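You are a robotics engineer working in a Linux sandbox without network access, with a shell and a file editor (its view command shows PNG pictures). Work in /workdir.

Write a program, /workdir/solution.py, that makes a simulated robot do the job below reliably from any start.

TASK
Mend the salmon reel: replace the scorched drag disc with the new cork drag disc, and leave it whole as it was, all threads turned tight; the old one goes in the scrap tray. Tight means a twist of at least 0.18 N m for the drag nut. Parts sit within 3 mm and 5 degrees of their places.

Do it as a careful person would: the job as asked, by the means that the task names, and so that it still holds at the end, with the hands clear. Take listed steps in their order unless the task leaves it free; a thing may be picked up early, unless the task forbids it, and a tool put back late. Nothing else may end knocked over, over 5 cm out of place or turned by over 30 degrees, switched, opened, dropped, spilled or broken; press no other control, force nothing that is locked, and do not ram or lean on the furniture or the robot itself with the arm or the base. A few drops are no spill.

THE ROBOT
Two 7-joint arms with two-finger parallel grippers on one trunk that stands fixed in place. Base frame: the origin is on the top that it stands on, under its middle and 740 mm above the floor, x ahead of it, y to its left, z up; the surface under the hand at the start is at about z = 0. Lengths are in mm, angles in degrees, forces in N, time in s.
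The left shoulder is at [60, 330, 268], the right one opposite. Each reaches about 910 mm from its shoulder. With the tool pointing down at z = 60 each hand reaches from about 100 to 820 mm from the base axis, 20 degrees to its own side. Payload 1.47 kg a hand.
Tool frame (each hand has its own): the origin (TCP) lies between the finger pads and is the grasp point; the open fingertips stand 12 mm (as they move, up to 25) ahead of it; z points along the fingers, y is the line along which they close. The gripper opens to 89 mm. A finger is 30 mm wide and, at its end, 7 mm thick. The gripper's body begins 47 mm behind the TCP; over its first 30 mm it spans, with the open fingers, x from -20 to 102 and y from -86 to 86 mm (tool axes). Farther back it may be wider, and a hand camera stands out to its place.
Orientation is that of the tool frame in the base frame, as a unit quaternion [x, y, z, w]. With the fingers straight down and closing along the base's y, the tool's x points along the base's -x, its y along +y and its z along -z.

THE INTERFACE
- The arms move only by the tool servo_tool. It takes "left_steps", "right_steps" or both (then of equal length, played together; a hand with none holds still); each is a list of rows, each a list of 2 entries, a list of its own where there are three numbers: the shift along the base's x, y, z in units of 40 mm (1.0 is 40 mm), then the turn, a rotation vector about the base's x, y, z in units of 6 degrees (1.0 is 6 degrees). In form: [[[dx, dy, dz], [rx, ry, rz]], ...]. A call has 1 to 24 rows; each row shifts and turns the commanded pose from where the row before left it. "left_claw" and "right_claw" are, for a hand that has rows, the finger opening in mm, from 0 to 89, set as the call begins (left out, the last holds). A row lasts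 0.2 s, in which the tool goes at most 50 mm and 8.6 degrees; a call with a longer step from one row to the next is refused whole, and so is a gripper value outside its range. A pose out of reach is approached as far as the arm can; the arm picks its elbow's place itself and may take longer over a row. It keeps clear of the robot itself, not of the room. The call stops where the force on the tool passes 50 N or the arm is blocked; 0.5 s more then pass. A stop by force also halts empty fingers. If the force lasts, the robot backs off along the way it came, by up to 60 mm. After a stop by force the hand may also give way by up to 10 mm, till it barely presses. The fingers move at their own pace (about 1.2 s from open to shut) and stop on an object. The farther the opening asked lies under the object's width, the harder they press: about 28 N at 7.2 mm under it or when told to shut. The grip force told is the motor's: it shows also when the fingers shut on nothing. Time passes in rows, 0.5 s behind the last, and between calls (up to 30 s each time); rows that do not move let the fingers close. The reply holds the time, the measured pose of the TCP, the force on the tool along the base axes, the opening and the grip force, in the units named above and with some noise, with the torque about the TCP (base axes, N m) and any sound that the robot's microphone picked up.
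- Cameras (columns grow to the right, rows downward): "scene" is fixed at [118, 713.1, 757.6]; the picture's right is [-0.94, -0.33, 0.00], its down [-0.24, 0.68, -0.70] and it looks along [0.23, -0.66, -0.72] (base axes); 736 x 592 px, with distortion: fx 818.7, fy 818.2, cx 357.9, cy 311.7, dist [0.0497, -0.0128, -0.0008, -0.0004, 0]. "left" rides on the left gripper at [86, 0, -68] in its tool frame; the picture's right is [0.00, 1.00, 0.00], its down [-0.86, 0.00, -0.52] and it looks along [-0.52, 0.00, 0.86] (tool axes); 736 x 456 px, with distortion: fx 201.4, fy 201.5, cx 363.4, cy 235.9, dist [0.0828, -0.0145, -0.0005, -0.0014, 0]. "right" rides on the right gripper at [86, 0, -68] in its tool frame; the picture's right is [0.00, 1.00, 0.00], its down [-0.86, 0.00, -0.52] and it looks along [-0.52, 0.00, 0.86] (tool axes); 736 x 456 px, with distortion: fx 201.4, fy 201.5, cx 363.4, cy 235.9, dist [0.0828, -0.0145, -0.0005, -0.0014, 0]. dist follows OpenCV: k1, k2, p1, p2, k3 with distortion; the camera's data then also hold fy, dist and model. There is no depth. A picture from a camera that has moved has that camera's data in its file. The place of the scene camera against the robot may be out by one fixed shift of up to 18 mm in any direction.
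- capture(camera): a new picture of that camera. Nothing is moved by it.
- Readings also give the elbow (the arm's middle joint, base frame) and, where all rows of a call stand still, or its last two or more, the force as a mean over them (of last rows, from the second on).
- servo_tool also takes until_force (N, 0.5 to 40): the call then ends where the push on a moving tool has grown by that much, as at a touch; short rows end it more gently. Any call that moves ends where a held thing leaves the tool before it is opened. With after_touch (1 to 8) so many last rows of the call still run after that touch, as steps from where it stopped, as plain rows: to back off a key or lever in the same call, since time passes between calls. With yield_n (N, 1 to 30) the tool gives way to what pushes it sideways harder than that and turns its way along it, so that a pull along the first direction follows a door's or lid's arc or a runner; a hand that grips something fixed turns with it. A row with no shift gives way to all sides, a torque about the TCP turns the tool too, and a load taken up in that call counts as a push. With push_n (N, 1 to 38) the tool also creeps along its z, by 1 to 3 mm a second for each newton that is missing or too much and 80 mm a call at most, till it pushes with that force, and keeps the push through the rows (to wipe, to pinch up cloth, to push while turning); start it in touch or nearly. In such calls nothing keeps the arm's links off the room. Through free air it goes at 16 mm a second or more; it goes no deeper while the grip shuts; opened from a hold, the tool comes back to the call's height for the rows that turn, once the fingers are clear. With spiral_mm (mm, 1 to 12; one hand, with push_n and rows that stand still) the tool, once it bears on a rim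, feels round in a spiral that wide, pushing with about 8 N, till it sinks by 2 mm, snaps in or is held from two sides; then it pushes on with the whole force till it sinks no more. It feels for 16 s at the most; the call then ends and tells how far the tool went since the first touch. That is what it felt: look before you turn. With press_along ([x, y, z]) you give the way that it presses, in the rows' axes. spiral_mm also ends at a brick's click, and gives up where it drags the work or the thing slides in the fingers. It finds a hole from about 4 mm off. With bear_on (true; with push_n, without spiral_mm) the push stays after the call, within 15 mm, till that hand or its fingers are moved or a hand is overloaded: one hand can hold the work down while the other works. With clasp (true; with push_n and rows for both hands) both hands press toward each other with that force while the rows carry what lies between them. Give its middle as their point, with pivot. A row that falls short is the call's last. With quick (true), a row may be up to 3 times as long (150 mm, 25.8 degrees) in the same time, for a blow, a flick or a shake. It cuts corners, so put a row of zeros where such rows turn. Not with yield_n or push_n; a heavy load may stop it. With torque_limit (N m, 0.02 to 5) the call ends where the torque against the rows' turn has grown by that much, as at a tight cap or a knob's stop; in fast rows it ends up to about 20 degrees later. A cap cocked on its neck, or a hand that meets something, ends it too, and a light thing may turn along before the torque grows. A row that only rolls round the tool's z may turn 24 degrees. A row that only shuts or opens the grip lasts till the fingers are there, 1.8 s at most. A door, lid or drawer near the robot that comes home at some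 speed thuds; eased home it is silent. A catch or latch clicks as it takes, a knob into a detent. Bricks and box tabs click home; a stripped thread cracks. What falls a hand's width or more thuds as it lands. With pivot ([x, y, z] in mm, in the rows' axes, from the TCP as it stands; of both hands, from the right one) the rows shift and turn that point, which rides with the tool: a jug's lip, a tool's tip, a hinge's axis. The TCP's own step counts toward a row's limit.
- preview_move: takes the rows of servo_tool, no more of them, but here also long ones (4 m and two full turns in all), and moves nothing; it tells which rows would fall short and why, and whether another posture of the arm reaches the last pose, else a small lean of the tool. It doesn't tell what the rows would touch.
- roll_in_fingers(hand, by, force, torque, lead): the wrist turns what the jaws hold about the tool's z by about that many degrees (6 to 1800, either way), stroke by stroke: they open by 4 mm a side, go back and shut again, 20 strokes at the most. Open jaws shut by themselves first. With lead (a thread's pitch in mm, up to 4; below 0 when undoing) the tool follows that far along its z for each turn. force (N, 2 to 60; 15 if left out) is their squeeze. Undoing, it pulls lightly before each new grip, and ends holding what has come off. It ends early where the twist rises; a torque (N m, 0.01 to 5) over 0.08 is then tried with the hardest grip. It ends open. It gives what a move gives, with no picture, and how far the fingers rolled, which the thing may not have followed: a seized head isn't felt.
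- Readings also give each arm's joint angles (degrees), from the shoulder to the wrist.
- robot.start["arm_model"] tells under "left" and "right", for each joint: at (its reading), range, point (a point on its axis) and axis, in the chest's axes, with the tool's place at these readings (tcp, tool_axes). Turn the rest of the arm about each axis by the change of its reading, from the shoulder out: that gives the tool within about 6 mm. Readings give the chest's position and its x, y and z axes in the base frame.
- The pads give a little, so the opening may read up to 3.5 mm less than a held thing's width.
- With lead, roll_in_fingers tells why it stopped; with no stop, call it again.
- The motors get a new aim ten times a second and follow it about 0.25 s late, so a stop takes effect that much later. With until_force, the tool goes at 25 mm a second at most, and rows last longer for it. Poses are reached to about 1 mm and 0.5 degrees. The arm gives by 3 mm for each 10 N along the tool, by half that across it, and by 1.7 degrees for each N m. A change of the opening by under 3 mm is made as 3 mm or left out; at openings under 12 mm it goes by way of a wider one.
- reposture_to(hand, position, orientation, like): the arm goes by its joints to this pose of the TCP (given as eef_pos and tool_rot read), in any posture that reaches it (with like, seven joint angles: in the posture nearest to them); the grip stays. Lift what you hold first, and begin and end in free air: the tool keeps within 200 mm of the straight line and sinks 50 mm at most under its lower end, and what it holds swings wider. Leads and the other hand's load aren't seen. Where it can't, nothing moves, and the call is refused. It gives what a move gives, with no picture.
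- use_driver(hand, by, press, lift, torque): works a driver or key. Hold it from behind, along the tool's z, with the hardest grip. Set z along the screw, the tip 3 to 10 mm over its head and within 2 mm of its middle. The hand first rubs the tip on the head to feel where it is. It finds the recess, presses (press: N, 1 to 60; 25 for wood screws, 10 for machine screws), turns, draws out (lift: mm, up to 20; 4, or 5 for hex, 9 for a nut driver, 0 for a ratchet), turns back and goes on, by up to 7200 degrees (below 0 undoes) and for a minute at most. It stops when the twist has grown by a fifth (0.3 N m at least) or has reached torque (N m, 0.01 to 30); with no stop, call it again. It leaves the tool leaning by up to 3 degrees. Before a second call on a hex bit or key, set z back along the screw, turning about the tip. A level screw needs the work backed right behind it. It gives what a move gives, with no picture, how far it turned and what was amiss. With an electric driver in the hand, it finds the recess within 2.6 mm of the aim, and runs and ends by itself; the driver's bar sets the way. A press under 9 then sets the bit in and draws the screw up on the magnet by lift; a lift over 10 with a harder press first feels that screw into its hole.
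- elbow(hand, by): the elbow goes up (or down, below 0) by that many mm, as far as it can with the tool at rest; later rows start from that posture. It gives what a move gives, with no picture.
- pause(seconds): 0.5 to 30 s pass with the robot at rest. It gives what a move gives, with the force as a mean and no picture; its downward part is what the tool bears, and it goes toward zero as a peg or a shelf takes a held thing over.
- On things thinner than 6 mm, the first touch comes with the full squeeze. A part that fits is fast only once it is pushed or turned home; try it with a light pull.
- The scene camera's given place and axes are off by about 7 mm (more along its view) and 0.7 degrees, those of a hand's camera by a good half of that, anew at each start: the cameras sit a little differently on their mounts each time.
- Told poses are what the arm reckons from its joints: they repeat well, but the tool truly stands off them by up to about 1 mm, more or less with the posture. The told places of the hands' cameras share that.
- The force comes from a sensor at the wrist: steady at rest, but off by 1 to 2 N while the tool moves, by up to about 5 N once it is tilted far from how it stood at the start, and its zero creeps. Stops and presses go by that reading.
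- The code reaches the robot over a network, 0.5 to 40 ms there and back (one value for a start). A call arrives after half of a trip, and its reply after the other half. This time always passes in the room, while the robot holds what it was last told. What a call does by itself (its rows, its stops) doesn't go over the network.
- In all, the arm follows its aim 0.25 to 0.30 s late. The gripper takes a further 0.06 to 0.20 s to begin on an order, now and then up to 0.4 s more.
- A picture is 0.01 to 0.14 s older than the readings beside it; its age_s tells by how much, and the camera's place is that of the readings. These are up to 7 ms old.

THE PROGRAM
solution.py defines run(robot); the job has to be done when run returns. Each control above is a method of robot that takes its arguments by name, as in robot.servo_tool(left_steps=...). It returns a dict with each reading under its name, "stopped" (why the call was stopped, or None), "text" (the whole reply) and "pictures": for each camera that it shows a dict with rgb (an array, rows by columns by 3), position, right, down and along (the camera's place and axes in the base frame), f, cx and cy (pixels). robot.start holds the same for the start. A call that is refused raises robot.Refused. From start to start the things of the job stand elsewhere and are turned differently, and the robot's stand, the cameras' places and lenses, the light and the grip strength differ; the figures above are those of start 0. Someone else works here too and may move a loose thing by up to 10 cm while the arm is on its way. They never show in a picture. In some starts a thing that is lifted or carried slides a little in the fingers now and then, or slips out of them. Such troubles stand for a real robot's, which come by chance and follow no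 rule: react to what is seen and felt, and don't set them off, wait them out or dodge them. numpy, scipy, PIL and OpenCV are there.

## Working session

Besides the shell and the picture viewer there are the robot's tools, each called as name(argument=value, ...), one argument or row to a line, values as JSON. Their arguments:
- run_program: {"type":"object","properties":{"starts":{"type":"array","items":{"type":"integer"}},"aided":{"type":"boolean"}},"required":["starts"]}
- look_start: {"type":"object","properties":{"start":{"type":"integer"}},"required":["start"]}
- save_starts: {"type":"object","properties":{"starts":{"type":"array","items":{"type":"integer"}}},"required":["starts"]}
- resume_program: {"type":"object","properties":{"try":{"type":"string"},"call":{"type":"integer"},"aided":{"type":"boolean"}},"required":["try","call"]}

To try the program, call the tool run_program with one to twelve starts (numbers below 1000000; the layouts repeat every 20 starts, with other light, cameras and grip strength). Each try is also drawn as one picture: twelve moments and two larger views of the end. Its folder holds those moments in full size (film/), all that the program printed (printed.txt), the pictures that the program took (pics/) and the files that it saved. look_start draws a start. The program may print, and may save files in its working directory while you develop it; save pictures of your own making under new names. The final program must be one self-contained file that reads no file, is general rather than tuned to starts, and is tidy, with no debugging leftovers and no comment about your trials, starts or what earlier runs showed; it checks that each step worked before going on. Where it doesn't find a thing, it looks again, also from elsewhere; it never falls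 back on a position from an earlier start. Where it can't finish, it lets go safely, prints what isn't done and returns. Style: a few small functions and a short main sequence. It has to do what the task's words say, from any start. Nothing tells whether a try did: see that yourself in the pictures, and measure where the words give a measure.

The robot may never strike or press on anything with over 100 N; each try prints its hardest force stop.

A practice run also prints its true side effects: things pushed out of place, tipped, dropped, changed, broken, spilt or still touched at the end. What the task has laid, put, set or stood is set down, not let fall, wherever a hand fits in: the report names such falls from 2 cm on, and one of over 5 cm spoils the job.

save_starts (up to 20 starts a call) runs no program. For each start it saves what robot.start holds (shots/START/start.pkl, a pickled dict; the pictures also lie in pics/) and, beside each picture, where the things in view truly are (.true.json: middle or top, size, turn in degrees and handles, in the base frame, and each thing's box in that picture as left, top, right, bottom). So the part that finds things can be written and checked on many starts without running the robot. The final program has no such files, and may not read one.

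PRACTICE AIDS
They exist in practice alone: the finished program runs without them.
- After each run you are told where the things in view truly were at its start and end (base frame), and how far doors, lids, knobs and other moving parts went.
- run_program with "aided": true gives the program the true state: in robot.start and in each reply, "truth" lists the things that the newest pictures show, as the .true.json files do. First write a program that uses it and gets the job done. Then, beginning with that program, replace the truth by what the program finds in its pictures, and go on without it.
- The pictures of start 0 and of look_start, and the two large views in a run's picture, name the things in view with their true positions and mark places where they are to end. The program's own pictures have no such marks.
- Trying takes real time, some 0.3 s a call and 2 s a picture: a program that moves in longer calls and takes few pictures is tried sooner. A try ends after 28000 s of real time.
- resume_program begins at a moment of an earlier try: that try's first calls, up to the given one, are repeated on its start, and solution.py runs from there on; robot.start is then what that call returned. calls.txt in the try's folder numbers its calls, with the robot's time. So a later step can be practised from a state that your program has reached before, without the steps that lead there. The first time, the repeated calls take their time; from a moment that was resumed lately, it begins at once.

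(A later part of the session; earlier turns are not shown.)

```bash
cd /workdir && cat dev/b.sh && cat -n dev/main.py
```

```text
#!/bin/sh
# build: main + hook (+ extra)
cd /workdir; (cat dev/main.py; echo "HELD_PICS = ${HELD:-1}"; cat dev/hook.py $1) > solution.py; python3 -c "import ast;ast.parse(open('/workdir/solution.py').read())"
     1	"""Replace the scorched drag disc of a salmon reel.
     2	
     3	The right hand takes the reel apart and puts it together; the left hand fits the
     4	cork disc. Lengths are in mm, angles in degrees, places in the base frame.
     5	"""
     6	from dataclasses import dataclass
     7	from functools import cached_property
     8	
     9	import cv2
    10	import numpy as np
    11	from scipy.optimize import least_squares
    12	from scipy.spatial.transform import Rotation
    13	
    14	UP = np.array([0.0, 0.0, 1.0])
    15	HIGH, LOW = 370.0, 165.0    # heights of an empty hand: over the leaflet, over the reel
    16	SPINDLE_TOP = 101.0
    17	HOLE_RING = 34.0            # radius of the ring of holes in the spool's face
    18	REST_TOP = 13.0             # height of the rest on which the cork disc waits
    19	ROLL_MIN, ROLL_MAX = -150.0, 25.0   # a stroke on the nut keeps the camera off the trunk
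    20	TIGHT = 0.30                # N m
    21	
    22	# Features of a picture, as weights of log red, log green and log blue.
    23	DARK, WARM, RED, YELLOW = (0, -1, 0), (1, 0, -1), (1, -1, 0), (0, 1, -1)
    24	
    25	
    26	class Trouble(Exception):
    27	    """A step cannot be done."""
    28	
    29	
    30	class Slipped(Exception):
    31	    """The held part has left the fingers."""
    32	
    33	
    34	@dataclass(eq=False)
    35	class Part:
    36	    """Heights count from the part's underside."""
    37	    name: str
    38	    width: float            # where the fingers take it
    39	    seat: float             # how high its underside lies on the spindle (the nut: unscrewed)
    40	    grip: float             # height of the fingertips on it
    41	    face: float             # height of the mark by which it is seen
    42	    slack: float = 10       # how much too high it may seem on its seat, having slid in the fingers
    43	    carry: float = 36       # how high it is carried over the table
    44	
    45	
    46	NUT = Part("drag nut", 36, 96.5, 8, 17, slack=4.3)
    47	COLLAR = Part("thrust collar", 22, 80, 1.5, 9, slack=6)
    48	SPOOL = Part("spool", 28, 41, 28, 26)
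    49	NEW_DISC = Part("cork disc", 46, 32, -3, 9)
    50	OLD_DISC = Part("scorched disc", 46, 32, -3, 9, carry=60)
    51	TRAY = Part("scrap tray", 90, 0, 0, 18)
    52	NUT_TOP = 112.0             # in the whole reel
    53	
    54	
    55	# ---------------------------------------------------------------- geometry
    56	
    57	def at(point, z):
    58	    return np.array([point[0], point[1], z], float)
    59	
    60	
    61	def unit(angle):
    62	    angle = np.radians(angle)
    63	    return np.stack([np.cos(angle), np.sin(angle), 0 * angle], -1)
    64	
    65	
    66	def bearing(offset):
    67	    return np.degrees(np.arctan2(offset[..., 1], offset[..., 0]))
    68	
    69	
    70	def span(offset):
    71	    return np.hypot(offset[..., 0], offset[..., 1])
    72	
    73	
    74	def wrap(angle, period=360):
    75	    return (angle + period / 2) % period - period / 2
    76	
    77	
    78	def pointing(yaw, lean=0.0):
    79	    """Fingers down, the camera towards `yaw`, the wrist leaning that way by `lean`."""
    80	    return Rotation.from_euler("ZYX", [yaw, lean, 180], degrees=True)
    81	
    82	
    83	def fingertip(opening):
    84	    """How far the fingertips stand ahead of the tool's origin."""
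    85	    return np.sqrt(55**2 - (opening / 2 - 9)**2) - 30
    86	
    87	
    88	# ------------------------------------------------------------------ seeing
    89	
    90	class View:
    91	    """A hand camera's picture, its pose corrected by `mount` (shift, turn)."""
    92	
    93	    def __init__(self, picture, mount):
    94	        self.picture = picture
    95	        axes = np.array([picture["right"], picture["down"], picture["along"]]).T
    96	        self.origin = picture["position"] + axes @ mount[:3]
    97	        self.axes = axes @ Rotation.from_rotvec(mount[3:], degrees=True).as_matrix()
    98	
    99	    def pixels(self, points):
   100	        lens = self.picture
   101	        k1, k2, p1, p2, k3 = lens["dist"]
   102	        local = (points - self.origin) @ self.axes
   103	        x, y = (local[..., i] / np.maximum(local[..., 2], 1e-3) for i in (0, 1))
   104	        r2 = np.minimum(x * x + y * y, 5)
   105	        scale = 1 + k1 * r2 + k2 * r2**2 + k3 * r2**3
   106	        u = x * scale + 2 * p1 * x * y + p2 * (r2 + 2 * x * x)
   107	        v = y * scale + 2 * p2 * x * y + p1 * (r2 + 2 * y * y)
   108	        return np.stack([lens["cx"] + lens["f"] * u, lens["cy"] + lens["fy"] * v], -1)
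   109	
   110	    @cached_property
   111	    def image(self):
   112	        """Log colours, less those of the table under the camera."""
   113	        image = np.log(cv2.GaussianBlur(self.picture["rgb"].astype("f4"), (0, 0), 0.6) + 8)
   114	        below = self.pixels(grid(at(self.origin, 0), 200, 5)).astype("f4")
   115	        table = cv2.remap(image, below, None, cv2.INTER_NEAREST).reshape(-1, 3)
   116	        return image - np.percentile(table[table[:, 0] > 0], 60, axis=0).astype("f4")
   117	
   118	    def colours(self, points):
   119	        """The image at a two-dimensional array of points; black outside the picture."""
   120	        pixels = self.pixels(points).astype("f4")
   121	        return cv2.remap(self.image, pixels, None, cv2.INTER_LINEAR, borderValue=(-3, -3, -3))
   122	
   123	    def ring(self, centre, radius):
   124	        return self.colours(centre + radius * unit(np.arange(0.0, 360, 10))[None])[0]
   125	
   126	    def on_level(self, point, z):
   127	        """Where the line of sight through `point` meets the height z."""
   128	        ray = point - self.origin
   129	        return self.origin + ray * (z - self.origin[2]) / ray[2]
   130	
   131	
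   132	def grid(centre, half, cell):
   133	    steps = np.arange(-half, half + cell / 2, cell)
   134	    return centre + np.stack(np.broadcast_arrays(steps[:, None], steps[None], 0.0), -1)
   135	
   136	
   137	def blobs(view, centre, half, feature, size, contrast, roundness=0.5):
   138	    """Middles of the patches, `size` across, that stand out in `feature`; the clearest first."""
   139	    cell = max(size / 40, half / 350)
   140	    points = grid(centre, half + size, cell)
   141	    image = view.colours(points) @ np.array(feature, "f4")
   142	    window = np.ones((int(1.5 * size / cell) | 1,) * 2, "u1")
   143	    image = cv2.morphologyEx(image, cv2.MORPH_TOPHAT, window)
   144	    _, labels, stats, _ = cv2.connectedComponentsWithStats((image > contrast).astype("u1"))
   145	    nominal = np.pi * (size / cell / 2)**2
   146	    found = []
   147	    for label in np.flatnonzero(stats[1:, 4] > 0.3 * nominal) + 1:
   148	        left, top, width, height, _ = stats[label]
   149	        box = np.s_[top:top + height, left:left + width]
   150	        patch = np.where(labels[box] == label, image[box], 0)
   151	        peak = np.percentile(patch[patch > 0], 60)
   152	        outline = cv2.convexHull(cv2.findNonZero((patch > peak / 2).astype("u1")))
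   153	        inside = points[box][cv2.fillConvexPoly(np.zeros(patch.shape, "u1"), outline, 1) > 0]
   154	        if 0.5 < len(inside) / nominal < 1.7:
   155	            narrow, wide = np.linalg.eigvalsh(np.cov(inside[:, :2].T))
   156	            if narrow > roundness * wide and span(inside.mean(0) - centre) < half * 1.42:
   157	                found.append((peak, inside.mean(0)))
   158	    return [middle for _, middle in sorted(found, key=lambda blob: -blob[0])]
   159	
   160	
   161	def see_spool(view, centre, half):
   162	    """The middle of the spool's face, the bearing of its knobs and its holes, or None."""
   163	    holes = blobs(view, centre, half + HOLE_RING, YELLOW, 15, 0.22, 0.6)
   164	    holes = np.array([p for p in holes if np.median(view.ring(p, 3) @ YELLOW) > 0.15]).reshape(-1, 3)
   165	    best = holes[:0]
   166	    for a in holes:
   167	        for b in holes[abs(span(holes - a) - 26) < 4]:
   168	            guess = (a + b) / 2 + HOLE_RING * np.cos(np.pi / 8) * unit(bearing(b - a) + 90)
   169	            on_ring = holes[abs(span(holes - guess) - HOLE_RING) < 5]
   170	            if len(on_ring) > len(best):
   171	                best, middle = on_ring, guess
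   172	    while len(best) >= 3:
   173	        for _ in range(30):
   174	            angles = bearing(best - middle)
   175	            turn = np.degrees(np.angle(np.exp(8j * np.radians(angles)).sum())) / 8
   176	            centres = best - HOLE_RING * unit(turn + 45 * np.round((angles - turn) / 45))
   177	            middle = centres.mean(0)
   178	        if span(centres - middle).max() < 2.5:
   179	            lines = turn + 45.0 * np.arange(4)
   180	            yellow = view.colours(middle + HOLE_RING * unit(np.array([lines, lines + 180]))) @ YELLOW
   181	            return middle, lines[yellow.max(0).argmin()], best
   182	        best = np.delete(best, span(centres - middle).argmax(), 0)
   183	    return None
   184	
   185	
   186	def centred(view, point, radius):
   187	    """`point` moved to the middle of the dark outline round it, which a shadow does not shift."""
   188	    rays, radii = unit(np.arange(0.0, 360, 10)), np.arange(radius - 7, radius + 7, 0.5)
   189	    for _ in range(4):
   190	        light = np.exp(view.colours(point + radii[:, None, None] * rays)[..., 1])
   191	        edges = radii[np.gradient(light, axis=0).argmax(0)]
   192	        point = point + 2 * (edges[:, None] * rays).mean(0)
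   193	    return point
   194	
   195	
   196	def see(view, part, centre, half):
   197	    """Where the part's mark may be on the level of `centre`; the likeliest place first."""
   198	    def warmth(point, radius):
   199	        return np.percentile(view.ring(point, radius) @ WARM, 25)
   200	
   201	    def brassy(colours):    # warm, or white in a glare
   202	        return np.percentile(np.maximum(colours @ WARM, colours[:, 0]), 20) > 0.2
   203	
   204	    def step(point, inner, outer):
   205	        return abs(view.ring(point, inner) - view.ring(point, outer)).max(-1)
   206	
   207	    if part is SPOOL:
   208	        return list(see_spool(view, centre, half) or [])[:1]
   209	    if part is TRAY:
   210	        return blobs(view, centre, half, RED, 115, 0.35, 0.3)
   211	    if part is NUT:
   212	        found = [centred(view, p, 18) for p in blobs(view, centre, half, DARK, 37, 0.4)]
   213	        return [p for p in found if np.percentile((view.ring(p, 14) - view.ring(p, 24)) @ DARK, 20) > 0.2]
   214	    bores = blobs(view, centre, half, DARK, 9, 0.22, 0.3)
   215	    if part is COLLAR:
   216	        return [p for p in bores if brassy(view.ring(p, 7.5) - view.ring(p, 17))]
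   217	    if part is NEW_DISC:
   218	        return [p for p in bores if min(warmth(p, 10), warmth(p, 17)) > 0.35]
   219	    return [p for p in bores if -0.15 < warmth(p, 14) < 0.4 and
   220	            np.percentile(step(p, 10, 18), 75) < 0.25 and np.percentile(step(p, 18, 29), 25) > 0.15]
   221	
   222	
   223	def bare_table(view):
   224	    """Places on the table, and how much bare table there is all round each."""
   225	    points = grid(at(view.origin, 0), 420, 3)
   226	    image = cv2.GaussianBlur(view.colours(points), (0, 0), 1)
   227	    edges = np.hypot(*np.gradient(image, axis=(0, 1))).max(-1) > 0.05
   228	    bare = ~edges & (image[..., 1] > -0.9) & (np.ptp(image, axis=-1) < 0.2)
   229	    room = 3 * cv2.distanceTransform(bare.astype("u1"), cv2.DIST_L2, 5)
   230	    return points.reshape(-1, 3), room.ravel()
   231	
   232	
   233	# ------------------------------------------------------------------ moving
   234	
   235	class Arm:
   236	    def __init__(self, robot, side):
   237	        self.robot, self.side = robot, side
   238	        self.sign = 1 if side == "left" else -1
   239	        self.base = np.array([60.0, 330.0 * self.sign, 0.0])
   240	        self.mount = np.zeros(6)    # correction of the camera's pose
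   241	        self.reel = None            # the spindle's axis as this arm reckons it
   242	        self.part = None            # what the fingers hold
   243	        self.hold = None            # the middle of its underside, in the tool's frame
   244	        self.read(robot.start)
   245	
   246	    def read(self, reply):
   247	        self.pos = np.array(reply[self.side + "_eef_pos"], float)
   248	        self.rot = Rotation.from_quat(reply[self.side + "_tool_rot"])
   249	        self.yaw, self.lean, _ = self.rot.as_euler("ZYX", degrees=True)
   250	        self.twist = reply[self.side + "_torque"][2]
   251	        self.opening = reply[self.side + "_grip_width"]
   252	        self.joints = reply[self.side + "_joint angles"]
   253	        if self.part and not self.stopped_by(self.part):
   254	            self.part = None
   255	            raise Slipped
   256	        return reply.get("stopped")
   257	
   258	    def stopped_by(self, part):
   259	        return -4 < self.opening - part.width < 2.5
   260	
   261	    def heading(self, point):
   262	        return bearing(point - self.base)
   263	
   264	    def roll(self):
   265	        """How far the wrist is rolled from having the camera face outwards."""
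   266	        wrist = self.sign * self.joints[6]
   267	        return wrist + wrap(self.yaw - self.heading(self.pos) - wrist)
   268	
   269	    def rows(self, shift=0 * UP, turn=0 * UP, step=40, swing=8, rest=0, claw=None, **options):
   270	        """Shift and turn evenly; tells why it was stopped, if it was."""
   271	        count = int(np.ceil(max(np.linalg.norm(shift) / step, np.linalg.norm(turn) / swing, 1)))
   272	        rows = [[list(shift / count / 40), list(turn / count / 6)]] * count + [[[0] * 3] * 2] * rest
   273	        if claw is not None:
   274	            options[self.side + "_claw"] = float(claw)
   275	        for first in range(0, len(rows), 24):
   276	            options[self.side + "_steps"] = rows[first:first + 24]
   277	            stopped = self.read(self.robot.servo_tool(**options))
   278	            if stopped:
   279	                return stopped
   280	        return None
   281	
   282	    def move(self, goal, rot=None, **options):
   283	        """In a straight line through free air."""
   284	        for near in 3, 6:
   285	            turn = 0 * UP if rot is None else (rot * self.rot.inv()).as_rotvec(degrees=True)
   286	            if self.rows(goal - self.pos, turn, **options):
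   287	                break
   288	            if np.linalg.norm(goal - self.pos) < near:
   289	                return
   290	        raise Trouble(f"the {self.side} hand does not get to {goal.round()}")
   291	
   292	    def feel(self, goal, force=3, step=2):
< truncated lines 297-432 >
... 220), (250, -100):
   429	            arm.travel(np.array([x, y * arm.sign, HIGH]), 0)
   430	            found = see(arm.look(), part, at(arm.pos, level + part.face) - [30, 0, 0], 420)
   431	            for point in found:
   432	                if any(span(point - other) < 18 for other in seen):
   433	                    self.place[part] = point - part.face * UP
   434	                    return
   435	            seen += found
   436	        raise Trouble(f"the {part.name} is nowhere to be seen")
   437	
   438	    def calibrate(self, arm):
   439	        """Find the spindle's axis and the camera's true pose from the holes in the spool."""
   440	        centre = at(self.place[SPOOL], SPOOL.seat + SPOOL.face)
   441	        sights = []
   442	        for roll, z in (60, 215), (145, 165), (60, 145), (-25, 165), (20, 200), (100, 200), (0, 180):
   443	            arm.travel(at(centre, z), arm.heading(centre) + roll * arm.sign)
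   444	            view = arm.look()
   445	            found = see_spool(view, centre, 40)
   446	            if found:
   447	                centre, self.knobs, holes = found
   448	                sights.append((view, view.pixels(holes), bearing(holes - centre)))
   449	            if len(sights) == 4:
   450	                break
   451	        else:
   452	            raise Trouble("the holes of the spool cannot be made out")
   453	
   454	        def misfit(x):
   455	            errors = [x[:3] / 20, x[3:6] / 2]
   456	            for view, pixels, angles in sights:
   457	                slots = self.knobs + 45 * np.round((angles - self.knobs) / 45) + x[8]
   458	                holes = at(x[6:8], centre[2]) + HOLE_RING * unit(slots)
   459	                errors.append((View(view.picture, x[:6]).pixels(holes) - pixels).ravel())
   460	            return np.concatenate(errors)
   461	
   462	        fit = least_squares(misfit, np.r_[arm.mount, centre[:2], 0], loss="soft_l1", f_scale=0.2)
   463	        if np.median(abs(fit.fun)) > 0.5:
   464	            raise Trouble("the views of the spool do not agree")
   465	        arm.mount, arm.reel = fit.x[:6], at(fit.x[6:8], 0)
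   466	        self.knobs += fit.x[8]
   467	        for part in NUT, COLLAR, SPOOL, OLD_DISC:
   468	            self.place[part] = at(arm.reel, part.seat)
   469	
   470	    def survey(self):
   471	        left, right = self.left, self.right
   472	        for arm in left, right:
   473	            arm.rise(HIGH)
   474	        self.stand_by(right)
   475	        self.search(left, SPOOL, SPOOL.seat)
   476	        self.calibrate(left)
   477	        self.search(left, NEW_DISC, REST_TOP)
   478	        self.stand_by(left)
   479	        self.calibrate(right)
   480	        self.spool_yaw = self.knobs % 180
   481	        self.search(right, TRAY)
   482	
   483	    def find_room(self, arm, part):
   484	        """Look for bare places beside the reel, short of the leaflet; the best is kept for the spool."""
   485	        arm.travel(np.array([280, arm.reel[1] + 230 * arm.sign, HIGH]), 0)
   486	        points, room = bare_table(arm.look())
   487	        reach, offset = span(points - arm.base), points - arm.reel
   488	        handy = (reach > 195) & (reach < 520) & (offset[:, 1] * arm.sign > 140) & (points[:, 0] > 160)
   489	        order = np.argsort(span(offset) + 30 * np.maximum(offset[:, 0] - 90, 0))
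   490	        self.spots = points[order][(handy & (room > 66))[order]]
   491	        if part is not SPOOL and len(self.spots):
   492	            self.spots = self.spots[span(self.spots - self.spots[0]) > 110]
   493	
   494	    def locate(self, arm, part):
   495	        """Look at a loose part from two heights and end above it; tells whether it is there."""
   496	        sights = []
   497	        for z in 200, 90:
   498	            mark = self.place[part] + part.face * UP
   499	            yaw, lean = arm.facing(mark)
   500	            above = mark + z * UP - 24 * pointing(yaw, lean).apply(UP) * [1, 1, 0]
   501	            above[2] = max(above[2], 140 * (span(mark - arm.reel) < 130))
   502	            arm.travel(above, yaw, lean)
   503	            arm.grip(70)
   504	            view = arm.look()
   505	            found = see(view, part, mark, 25 if sights else 130)
   506	            if not found:
   507	                return False
   508	            sights.append((view, min(found, key=lambda point: span(point - mark))))
   509	            self.place[part] = sights[-1][1] - part.face * UP
   510	        (far, a), (near, b) = sights
   511	        levels = np.arange(0.0, 70)
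   512	        gaps = np.array([span(far.on_level(a, z) - near.on_level(b, z)) for z in levels + part.face])
   513	        likely = (levels == 0) | ((levels == REST_TOP) & (part is NEW_DISC))
   514	        mark = near.on_level(b, levels[np.argmin(gaps - 1.3 * likely)] + part.face)
   515	        self.place[part] = mark - part.face * UP
   516	        if part is SPOOL:
   517	            self.knobs = (see_spool(near, mark, 12) or (mark, self.knobs))[1]
   518	        return gaps.min() < 4
   519	
   520	    # Handling parts
   521	
   522	    def take_from_spindle(self, arm, part):
   523	        if part is NUT:
   524	            return self.unscrew()
   525	        arm.travel(at(arm.reel, LOW), self.spool_yaw if part is SPOOL else -90 * arm.sign)
   526	        return arm.take(part, at(arm.reel, part.seat))
   527	
   528	    def pick_up(self, arm, part):
   529	        """Grip the part, on the spindle or wherever it lies."""
   530	        if span(self.place[part] - arm.reel) < 8:
   531	            if self.take_from_spindle(arm, part):
   532	                return
   533	            self.place[part] = at(arm.reel, 0)
   534	        for _ in range(5):
   535	            if not self.locate(arm, part):
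   536	                self.search(arm, part)
   537	                continue
   538	            if part is SPOOL and abs(arm.lean) < 2:     # the fingers go down between its knobs
   539	                arm.rows(turn=wrap(self.knobs - arm.yaw, 180) * UP, swing=20)
   540	            if arm.take(part, self.place[part]):
   541	                return
   542	        raise Trouble(f"the {part.name} cannot be picked up")
   543	
   544	    def bring(self, arm, part, deliver):
   545	        """Pick the part up and deliver it; begin afresh if that fails or the part slips."""
   546	        for _ in range(6):
   547	            try:
   548	                self.pick_up(arm, part)
   549	                if deliver(arm):
   550	                    return
   551	            except Slipped:
   552	                print(f"The {part.name} has slipped out of the fingers.")
   553	                self.place[part] = at(arm.pos, 0)
   554	        raise Trouble(f"the {part.name} does not get to its place")
   555	
   556	    def put_aside(self, arm, dwell=0):
   557	        """Set the held part down on a bare place, first holding it just lifted for `dwell` seconds."""
   558	        part, spots = arm.part, self.spots
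   559	        while len(spots):
   560	            if dwell:
   561	                arm.feel(arm.pos + 12 * UP, 15)
   562	                for _ in range(dwell // 30):
   563	                    arm.read(self.robot.pause(seconds=30))
   564	            arm.carry(spots[0], *arm.facing(spots[0]))
   565	            if arm.set_down(spots[0]):
   566	                self.place[part] = spots[0]
   567	                return True
   568	            spots = spots[span(spots - spots[0]) > 110]
   569	        raise Trouble(f"there is no room to put the {part.name} aside")
   570	
   571	    def fit(self, arm):
   572	        """Bring the held part onto the spindle, or else put it back; tells whether it is on."""
   573	        part = arm.part
   574	        yaw = {NUT: arm.heading(arm.reel) + ROLL_MAX, SPOOL: self.spool_yaw}.get(part, -90 * arm.sign)
   575	        self.spots = np.array([self.place[part]])
   576	        arm.carry(arm.reel, yaw, arm.lean)
   577	        if not arm.slide_on():
   578	            return not self.put_aside(arm)
   579	        self.place[part] = at(arm.reel, part.seat)
   580	        if part is NUT:
   581	            return self.screw_down()
   582	        arm.let_go()
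   583	        return True
   584	
   585	    def scrap(self, arm):
   586	        """Set the held disc down in the tray; tells whether it is seen there afterwards."""
   587	        for z in 115, 230, 230, 230:
   588	            tray = self.place[TRAY]
   589	            yaw, lean = arm.facing(tray)
   590	            arm.carry(tray - 40 * unit(yaw) * (lean == 0), yaw, lean)
   591	            arm.rise(z)
   592	            found = see(arm.look(), TRAY, at(tray, TRAY.face), 130)
   593	            if found:
   594	                self.place[TRAY] = at(found[0], 0)
   595	                if span(found[0] - tray) < 20:
   596	                    break
   597	        else:
   598	            raise Trouble("the scrap tray cannot be made out")
   599	        floor = self.place[OLD_DISC] = at(self.place[TRAY], 4)
   600	        arm.carry(floor, yaw, lean)
   601	        if not arm.set_down(floor, 6):
   602	            raise Trouble("the scorched disc does not go into the tray")
   603	        arm.rise(LOW)
   604	        view = arm.look()
   605	        return bool(see(view, TRAY, at(floor, TRAY.face), 15) and see(view, OLD_DISC, floor + 9 * UP, 20))
   606	
   607	    # The nut
   608	
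   609	    def regrip_nut(self, roll):
   610	        """Open, wind the wrist back to `roll` and close again; tells whether the nut is there."""
   611	        arm = self.right
   612	        arm.part = None
   613	        arm.grip(NUT.width + 14)
   614	        arm.rows(turn=(roll - arm.roll()) * UP, swing=23.5)
   615	        arm.lift_elbow()
   616	        arm.move(at(arm.reel, NUT_TOP - 11 + fingertip(NUT.width)), pointing(arm.heading(arm.reel) + roll))
   617	        return arm.close_on(NUT, at(arm.reel, NUT.seat))
   618	
   619	    def unscrew(self):
   620	        """Turn the nut until a light pull lifts it; tells whether the hand has it."""
   621	        arm = self.right
   622	        arm.travel(at(arm.reel, LOW), arm.heading(arm.reel) + ROLL_MIN)
   623	        arm.move(at(arm.reel, 148), claw=NUT.width + 16)
   624	        if arm.feel(at(arm.reel, 126), 4, 3) > 4:
   625	            return False
   626	        for _ in range(24):
   627	            if not self.regrip_nut(ROLL_MIN):
   628	                return False
   629	            start = arm.pos[2]
   630	            arm.rows(turn=(ROLL_MAX - ROLL_MIN) * UP, swing=23.5, push_n=4, press_along=[0, 0, 1])
   631	            if arm.pos[2] > start + 2.2 and arm.feel(at(arm.pos, max(arm.pos[2] + 7, start + 14)), 7, 1.5) < 3:
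   632	                return True
   633	        raise Trouble("the drag nut does not come off")
   634	
   635	    def pull_tight(self):
   636	        """Short pulls on the held nut; tells whether three of them met the full twist."""
   637	        twists = []
   638	        while len(twists) < (10 if max(twists, default=0) > 0.1 else 3):
   639	            self.right.rows(turn=-6 * UP, swing=3)
   640	            twists.append(self.right.twist)
   641	            if sum(twist > TIGHT for twist in twists) == 3:
   642	                return True
   643	        return False
   644	
   645	    def screw_down(self):
   646	        """Run the held nut down and pull it tight; tells whether it got tight."""
   647	        arm = self.right
   648	        for _ in range(32):
   649	            axis = list(at(arm.reel, arm.pos[2]) - arm.pos)
   650	            resists = arm.rows(turn=(ROLL_MIN - arm.roll()) * UP, pivot=axis, push_n=4, torque_limit=0.1)
   651	            if not self.regrip_nut(ROLL_MAX):
   652	                return False
   653	            if resists and self.pull_tight():
   654	                arm.let_go(14)
   655	                return True
   656	        arm.let_go(14)
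   657	        raise Trouble("the drag nut does not get tight")
   658	
   659	    def nut_top(self):
   660	        """Feel how high the nut stands."""
   661	        arm = self.right
   662	        arm.move(at(arm.reel, LOW - 10))
   663	        arm.grip(14)
   664	        arm.feel(at(arm.reel, 128), 3, 1.5)
   665	        return arm.pos[2] - fingertip(14)
   666	
   667	    # The steps
   668	
   669	    def take_off(self, part, dwell=0):
   670	        self.find_room(self.right, part)
   671	        self.bring(self.right, part, lambda arm: self.put_aside(arm, dwell))
   672	
   673	    def fit_cork_disc(self):
   674	        arm = self.left
   675	        self.stand_by(self.right)
   676	        self.bring(arm, NEW_DISC, self.fit)
   677	        arm.travel(at(arm.reel, LOW), -90)
   678	        if np.median(arm.look().ring(at(arm.reel, NEW_DISC.seat + NEW_DISC.face), 17) @ WARM) < 0.35:
   679	            raise Trouble("the cork face is not to be seen on the spindle")
   680	        self.stand_by(arm)
   681	
   682	    def tighten_nut(self):
   683	        self.bring(self.right, NUT, self.fit)
   684	        if abs(self.nut_top() - NUT_TOP) > 2.5:
   685	            raise Trouble("the drag nut is tight but not at its place")
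   686	
   687	    def withdraw(self):
   688	        """Set down whatever is still held, and take the hands clear."""
   689	        for arm in self.left, self.right:
   690	            try:
   691	                if arm.part:
   692	                    arm.feel(at(arm.pos, 15))
   693	                    arm.let_go()
   694	                arm.rise(260)
   695	            except (Trouble, Slipped, self.robot.Refused) as trouble:
   696	                print(f"The {arm.side} hand is not clear: {trouble!r}")
   697	
   698	
   699	def run(robot):
   700	    job = Job(robot)
   701	    steps = [
   702	        ("find the reel, the cork disc and the tray", job.survey),
   703	        ("take off the drag nut", lambda: job.take_off(NUT)),
   704	        ("take off the thrust collar", lambda: job.take_off(COLLAR)),
   705	        # The old disc clings to the spool; held just off its seat, the spool lets it sink back.
   706	        ("take off the spool", lambda: job.take_off(SPOOL, dwell=90)),
   707	        ("put the scorched disc in the tray", lambda: job.bring(job.right, OLD_DISC, job.scrap)),
   708	        ("fit the cork disc", job.fit_cork_disc),
   709	        ("put back the spool", lambda: job.bring(job.right, SPOOL, job.fit)),
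   710	        ("put back the thrust collar", lambda: job.bring(job.right, COLLAR, job.fit)),
   711	        ("screw the drag nut tight", job.tighten_nut),
   712	    ]
   713	    for done, (_, step) in enumerate(steps):
   714	        try:
   715	            step()
   716	        except (Trouble, robot.Refused) as trouble:
   717	            print(f"Stopped: {trouble}. Not done: {'; '.join(name for name, _ in steps[done:])}.")
   718	            break
   719	    else:
   720	        print("The reel is mended.")
   721	    job.withdraw()
```

```bash
cd /workdir && cat dev/hook.py && ls runs | tail -30 && cat dev/jl.py
```

```text
# ===== development hook =====
import pickle, sys, traceback
np.set_printoptions(suppress=True, precision=1, linewidth=250)
_run = run
_print = print
_log = []
def print(*a):
    if not _log: _log.append(open('log.txt', 'w'))
    _print(*a, file=_log[0], flush=True)
    if str(a[0]).startswith(('Stopped', 'The ', 'REFUSED', '!!')): _print(*a)
class Proxy:
    def __init__(s, robot):
        s.r = robot; s.start = robot.start; s.Refused = robot.Refused; s.n = 0; s.T = {}
    def __getattr__(s, name):
        def call(**kw):
            f = sys._getframe(1); names = []
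            while f and f.f_code.co_name != 'run':
                if f.f_code.co_name not in ('rows', '<lambda>'): names.append(f.f_code.co_name)
                f = f.f_back
            tag = '/'.join(names[::-1][-3:])
            try: rep = getattr(s.r, name)(**kw)
            except s.Refused as e:
                print('REFUSED', tag, name, kw, e); raise
            s.n += 1
            side = kw.get('hand') or kw.get('camera') or ('left' if 'left_steps' in kw else 'right')
            if name == 'capture':
                p = dict(rep['pictures'][side]); p['rgb'] = cv2.imencode('.png', p['rgb'])[1]
                arm = getattr(s.job, side, None)
                pickle.dump({'pic': p, 'truth': rep.get('truth'), 'mount': arm and arm.mount, 'pos': arm and arm.pos, 'rot': arm and arm.rot.as_quat()}, open(f"{s.n:03d}_{side[0]}_{names[::-1][-2] if len(names)>1 else ''}.pkl", 'wb'))
                held = ''
                if arm and arm.part:
                    H = {'drag nut': 11.5, 'thrust collar': 4.5, 'spool': 23.5, 'cork disc': 4.5, 'scorched disc': 4.5}[arm.part.name]
                    for t in rep.get('truth') or []:
                        if 'centre' in t and t['name'].replace('drag disc', 'disc').replace('reel ', '') == arm.part.name:
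                            held = f" HELD {arm.part.name} off {arm.rot.inv().apply(np.array(t['centre']) - H * UP - arm.pos) - arm.hold} tilt {t['tilt']} w {arm.opening}"
                print(f'{s.n:3d} PIC {tag}{held}')
            else:
                e = Rotation.from_quat(rep[side + '_tool_rot']).as_euler('ZYX', degrees=True)
                st = (rep['stopped'] or '').split('): ')[-1][:40]
                print(f"{s.n:3d} {rep['time']:5.0f} {side[0]} {tag:34s} {np.array(rep[side+'_eef_pos'])} e{e[:2]} f{np.array(rep[side+'_wrist_force'])} t{rep[side+'_torque'][2]} w{rep[side+'_grip_width']} j{np.round(rep[side+'_joint angles']).astype(int).tolist()} {st}")
                for l in rep['text'].split('\n'):
                    if l and not l.startswith(('left_', 'right_', 'chest', 'time', 'stopped')) and 'joints allow' not in l: print('      >', l[:250])
            for t in rep.get('truth') or []:
                if 'centre' in t and name == 'capture':
                    c = np.r_[t['centre'], t['tilt']]
                    if t['name'] not in s.T or np.abs(s.T[t['name']] - c).max() > 1.5:
                        print('      TRUTH', t['name'], c[:3], 'yaw', t['yaw'], 'tilt', t['tilt']); s.T[t['name']] = c
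            return rep
        return call
def _watch(cls, name, show):
    old = getattr(cls, name)
    def new(self, *a, **k):
        r = old(self, *a, **k); print('   ==', name, show(self, r, *a)); return r
    setattr(cls, name, new)
_watch(Job, 'calibrate', lambda j, r, arm: (arm.mount.round(2).tolist(), arm.reel.round(2).tolist(), j.knobs))
_watch(Job, 'search', lambda j, r, arm, p, *a: (p.name, j.place.get(p)))
_watch(Job, 'locate', lambda j, r, arm, p: (p.name, r, j.place.get(p)))
_watch(Job, 'find_room', lambda j, r, arm, p: (p.name, len(j.spots), j.spots[:1] - arm.reel))
_watch(Arm, 'slide_on', lambda arm, r: (arm.part.name, r, (arm.pos + arm.rot.apply(arm.hold) - at(arm.reel, arm.part.seat))))
_watch(Job, 'nut_top', lambda j, r: r)
_watch(Job, 'scrap', lambda j, r, arm: (r, j.place[TRAY]))
_init = Job.__init__
def _init2(self, robot): _init(self, robot); robot.job = self
Job.__init__ = _init2
_carry = Arm.carry
def _carry2(self, *a, **k):
    _carry(self, *a, **k)
    self.robot.capture(camera=self.side)
if HELD_PICS: Arm.carry = _carry2
def _pause(s, seconds):
    F = []
    for k in range(int(seconds // 3)):
        rep = s.r.pause(seconds=3); F.append(rep['right_wrist_force'][2]); s.n += 1
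    print('   == pause', F, rep['right_grip_width'])
    return rep
Proxy.pause = _pause
def run(robot):
    try: _run(Proxy(robot))
    except Exception:
        print('traceback ' + traceback.format_exc()); print('!! ' + ' | '.join(traceback.format_exc().split('\n')[-5:]))
030_start15
030_start4
030_start7
031_start7
032_start7
033_start7
034_start1
034_start10
034_start12
034_start14
034_start15
034_start17
034_start2
034_start3
034_start5
034_start6
034_start8
034_start9
035_start1
035_start10
035_start11
035_start14
035_start15
035_start16
035_start2
035_start3
035_start5
035_start6
035_start8
035_start9
import re,sys,glob,numpy as np
for f in sorted(sum((glob.glob(f'/workdir/runs/{p}/log.txt') for p in sys.argv[1:]),[])):
    out=[]; L=open(f).read().split('\n')
    for i,l in enumerate(L):
        m=re.match(r'\s*(\d+)\s+\d+ (\w) (\S+)\s+\[(.*?)\] e\[(.*?)\].* j\[(.*?)\]',l)
        if not m: continue
        p=np.array(m[4].split(),float); j=np.array(m[6].split(','),int); e=np.array(m[5].split(),float)
        r=np.hypot(p[0]-60,p[1]-(330 if m[2]=='l' else -330))
        short='short by' in L[i+1]
        if j[3]>=180 or short: out.append(f"   {m[1]} {m[2]} {m[3][-26:]:26s} r{r:.0f} z{p[2]:.0f} e{e.round()} j{j[:4]} {L[i+1][-60:] if short else ''}")
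    print(f[14:-8],len(out)); 
    for o in out[::max(1,len(out)//3)]: print(o)
```

```bash
cd /workdir && sed -n 290,437p dev/main.py | cat -n | sed 's/^ *\([0-9]*\)/\1/' 
```

```text
1	        raise Trouble(f"the {self.side} hand does not get to {goal.round()}")
2	
3	    def feel(self, goal, force=3, step=2):
4	        """Slowly to `goal` or to a touch; tells how far it fell short."""
5	        self.rows(goal - self.pos, step=step, until_force=force)
6	        return np.linalg.norm(goal - self.pos)
7	
8	    def grip(self, opening):
9	        self.rows(claw=opening)
10	
11	    def rise(self, z):
12	        if self.pos[2] < z - 5:
13	            self.move(at(self.pos, z))
14	
15	    def lift_elbow(self):
16	        if abs(self.joints[2]) > 20:
17	            self.read(self.robot.elbow(hand=self.side, by=150))
18	
19	    def follow(self, line, yaw, lean, bends=()):
20	        """Along a line, keeping off the arm's own base and the wrist off its stops."""
21	        last = len(line) - 1
22	        headings = self.heading(line)
23	        rolls = np.linspace(self.roll(), wrap(yaw - headings[-1]), len(line))
24	        leans = np.linspace(self.lean, lean, len(line))
25	        swept = abs(headings - headings[0])
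26	        legs = int(swept[-1] // 45) + 1
27	        for i in sorted({*np.searchsorted(swept, swept[-1] * np.arange(1, legs) / legs), *bends, last}):
28	            reach = max(span(line[i] - self.base), 195 * (i < last))
29	            if abs(headings[i] + rolls[i] - self.heading(self.pos) - self.roll()) > 90:
30	                self.rows(turn=(rolls[i] - self.roll()) * UP, swing=20)
31	            via = at(self.base + reach * unit(headings[i]), line[i, 2])
32	            self.move(via, pointing(headings[i] + rolls[i], leans[i]))
33	            if i not in bends:
34	                self.lift_elbow()
35	
36	    def travel(self, goal, yaw, lean=0.0):
37	        """The empty hand: up, across and down."""
38	        self.rise(max(goal[2], LOW))
39	        self.follow(np.linspace(self.pos, at(goal, self.pos[2]), 101), yaw, lean)
40	        self.move(goal, pointing(yaw, lean))
41	
42	    def carry(self, place, yaw, lean=0.0):
43	        """The held part: to above `place`, just clear of the reel and of what lies on the table."""
44	        line = np.linspace(self.pos, self.carried_to(place, pointing(yaw, lean)), 101)
45	        distance = span(line - self.reel)
46	        clear = np.interp(distance, [70, 145], [SPINDLE_TOP + 10, self.part.carry])
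47	        line[:, 2] = clear - self.rot.apply(self.hold)[2]
48	        if line[0, 2] > self.pos[2] and self.feel(line[0], 15, 5) > 5:
49	            raise Trouble(f"the {self.part.name} is held fast")
50	        self.follow(line, yaw, lean, np.flatnonzero(np.diff(np.digitize(distance, [70, 145]))))
51	
52	    def facing(self, point):
53	        """Yaw and lean with which the hand gets down to `point`, the camera clear of reel and robot."""
54	        reach = span(point - self.base)
55	        if not 175 < reach < 660:
56	            return self.heading(point), np.degrees(np.arcsin((np.clip(reach, 215, 645) - reach) / 247))
57	        robot = np.array([self.base, self.base * [1, -1, 1], 0 * UP])
58	        for yaw in -self.sign * np.array([90.0, 135, 180, -90, 45, -45, 0]):
59	            camera = point + np.outer([35, 70, 102], unit(yaw))
60	            if (span(camera - self.reel).min() > min(65, span(point - self.reel))
61	                    and span(camera[-1] - robot).min() > 150 and abs(wrap(yaw - self.heading(point))) < 165):
62	                break
63	        return yaw, 0.0
64	
65	    def look(self):
66	        self.rows(rest=1)
67	        return View(self.robot.capture(camera=self.side)["pictures"][self.side], self.mount)
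68	
69	    def close_on(self, part, underside):
70	        self.grip(part.width - 12)
71	        if self.stopped_by(part):
72	            self.part, self.hold = part, self.rot.inv().apply(underside - self.pos)
73	        return self.part is part
74	
75	    def let_go(self, margin=12):
76	        width, self.part = self.part.width, None
77	        self.grip(width + margin)
78	
79	    def take(self, part, underside):
80	        """From straight above, turned as the hand is; tells whether it has the part."""
81	        tips = underside + (part.grip + 15 * abs(np.sin(np.radians(self.lean)))) * UP
82	        goal = tips - self.rot.apply(UP) * fingertip(part.width)
83	        spare = fingertip(part.width) - fingertip(part.width + 16) + 0.7    # the tips advance in closing
84	        self.move(goal + 30 * UP, claw=part.width + 16)
85	        if self.feel(goal - spare * UP, 4, 2.5) < 14:
86	            self.move(at(goal, self.pos[2] + spare))
87	            if self.close_on(part, underside):
88	                return True
89	            self.grip(part.width + 16)
90	        return False
91	
92	    def carried_to(self, underside, rot=None):
93	        """Where the tool is when the held part's underside is at this place."""
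94	        return underside - (self.rot if rot is None else rot).apply(self.hold)
95	
96	    def set_down(self, place, margin=12):
97	        """Lower the held part till it bears, and let go unless something is under it."""
98	        goal = self.carried_to(place)
99	        self.feel(goal - 10 * UP)
100	        if self.pos[2] > goal[2] + 7.5:
101	            return False
102	        self.let_go(margin)
103	        return True
104	
105	    def slide_on(self):
106	        """Bring the held part down over the spindle; tells whether it reached its seat."""
107	        entry, home = (self.carried_to(at(self.reel, z)) for z in (SPINDLE_TOP, self.part.seat))
108	        self.move(entry + 8 * UP)
109	        for _ in range(3):      # it may catch on the spindle's tip and on the step under the thread
110	            self.feel(at(self.pos, home[2] - 8))
111	            caught = self.pos[2]
112	            if caught > home[2] + 2.3:
113	                wide = 5 if caught > entry[2] - 3 else 2
114	                self.rows(rest=1, push_n=8, spiral_mm=wide, press_along=[0, 0, -1])
115	            if self.pos[2] < home[2] + self.part.slack:
116	                return True
117	        return False
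118	
119	
120	# ------------------------------------------------------------------ the job
121	
122	class Job:
123	    def __init__(self, robot):
124	        self.robot = robot
125	        self.left, self.right = Arm(robot, "left"), Arm(robot, "right")
126	        self.place = {}     # where each thing was last known to be: the middle of its underside
127	        self.spots = []     # free places for the part in hand, the handiest first
128	        self.knobs = None   # bearing of the spool's knobs as last seen
129	        self.spool_yaw = 90.0   # yaw of the hand that holds the spool as it stood in the reel
130	
131	    def stand_by(self, arm):
132	        arm.travel(np.array([320.0, 420.0 * arm.sign, HIGH]), 0)
133	
134	    # Finding things
135	
136	    def search(self, arm, part, level=0.0):
137	        """Look over the table until two lookouts agree on where the part is."""
138	        seen = []
139	        for x, y in (270, 130), (290, 300), (250, 20), (330, 450), (250, 220), (250, -100):
140	            arm.travel(np.array([x, y * arm.sign, HIGH]), 0)
141	            found = see(arm.look(), part, at(arm.pos, level + part.face) - [30, 0, 0], 420)
142	            for point in found:
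143	                if any(span(point - other) < 18 for other in seen):
144	                    self.place[part] = point - part.face * UP
145	                    return
146	            seen += found
147	        raise Trouble(f"the {part.name} is nowhere to be seen")
148	
```

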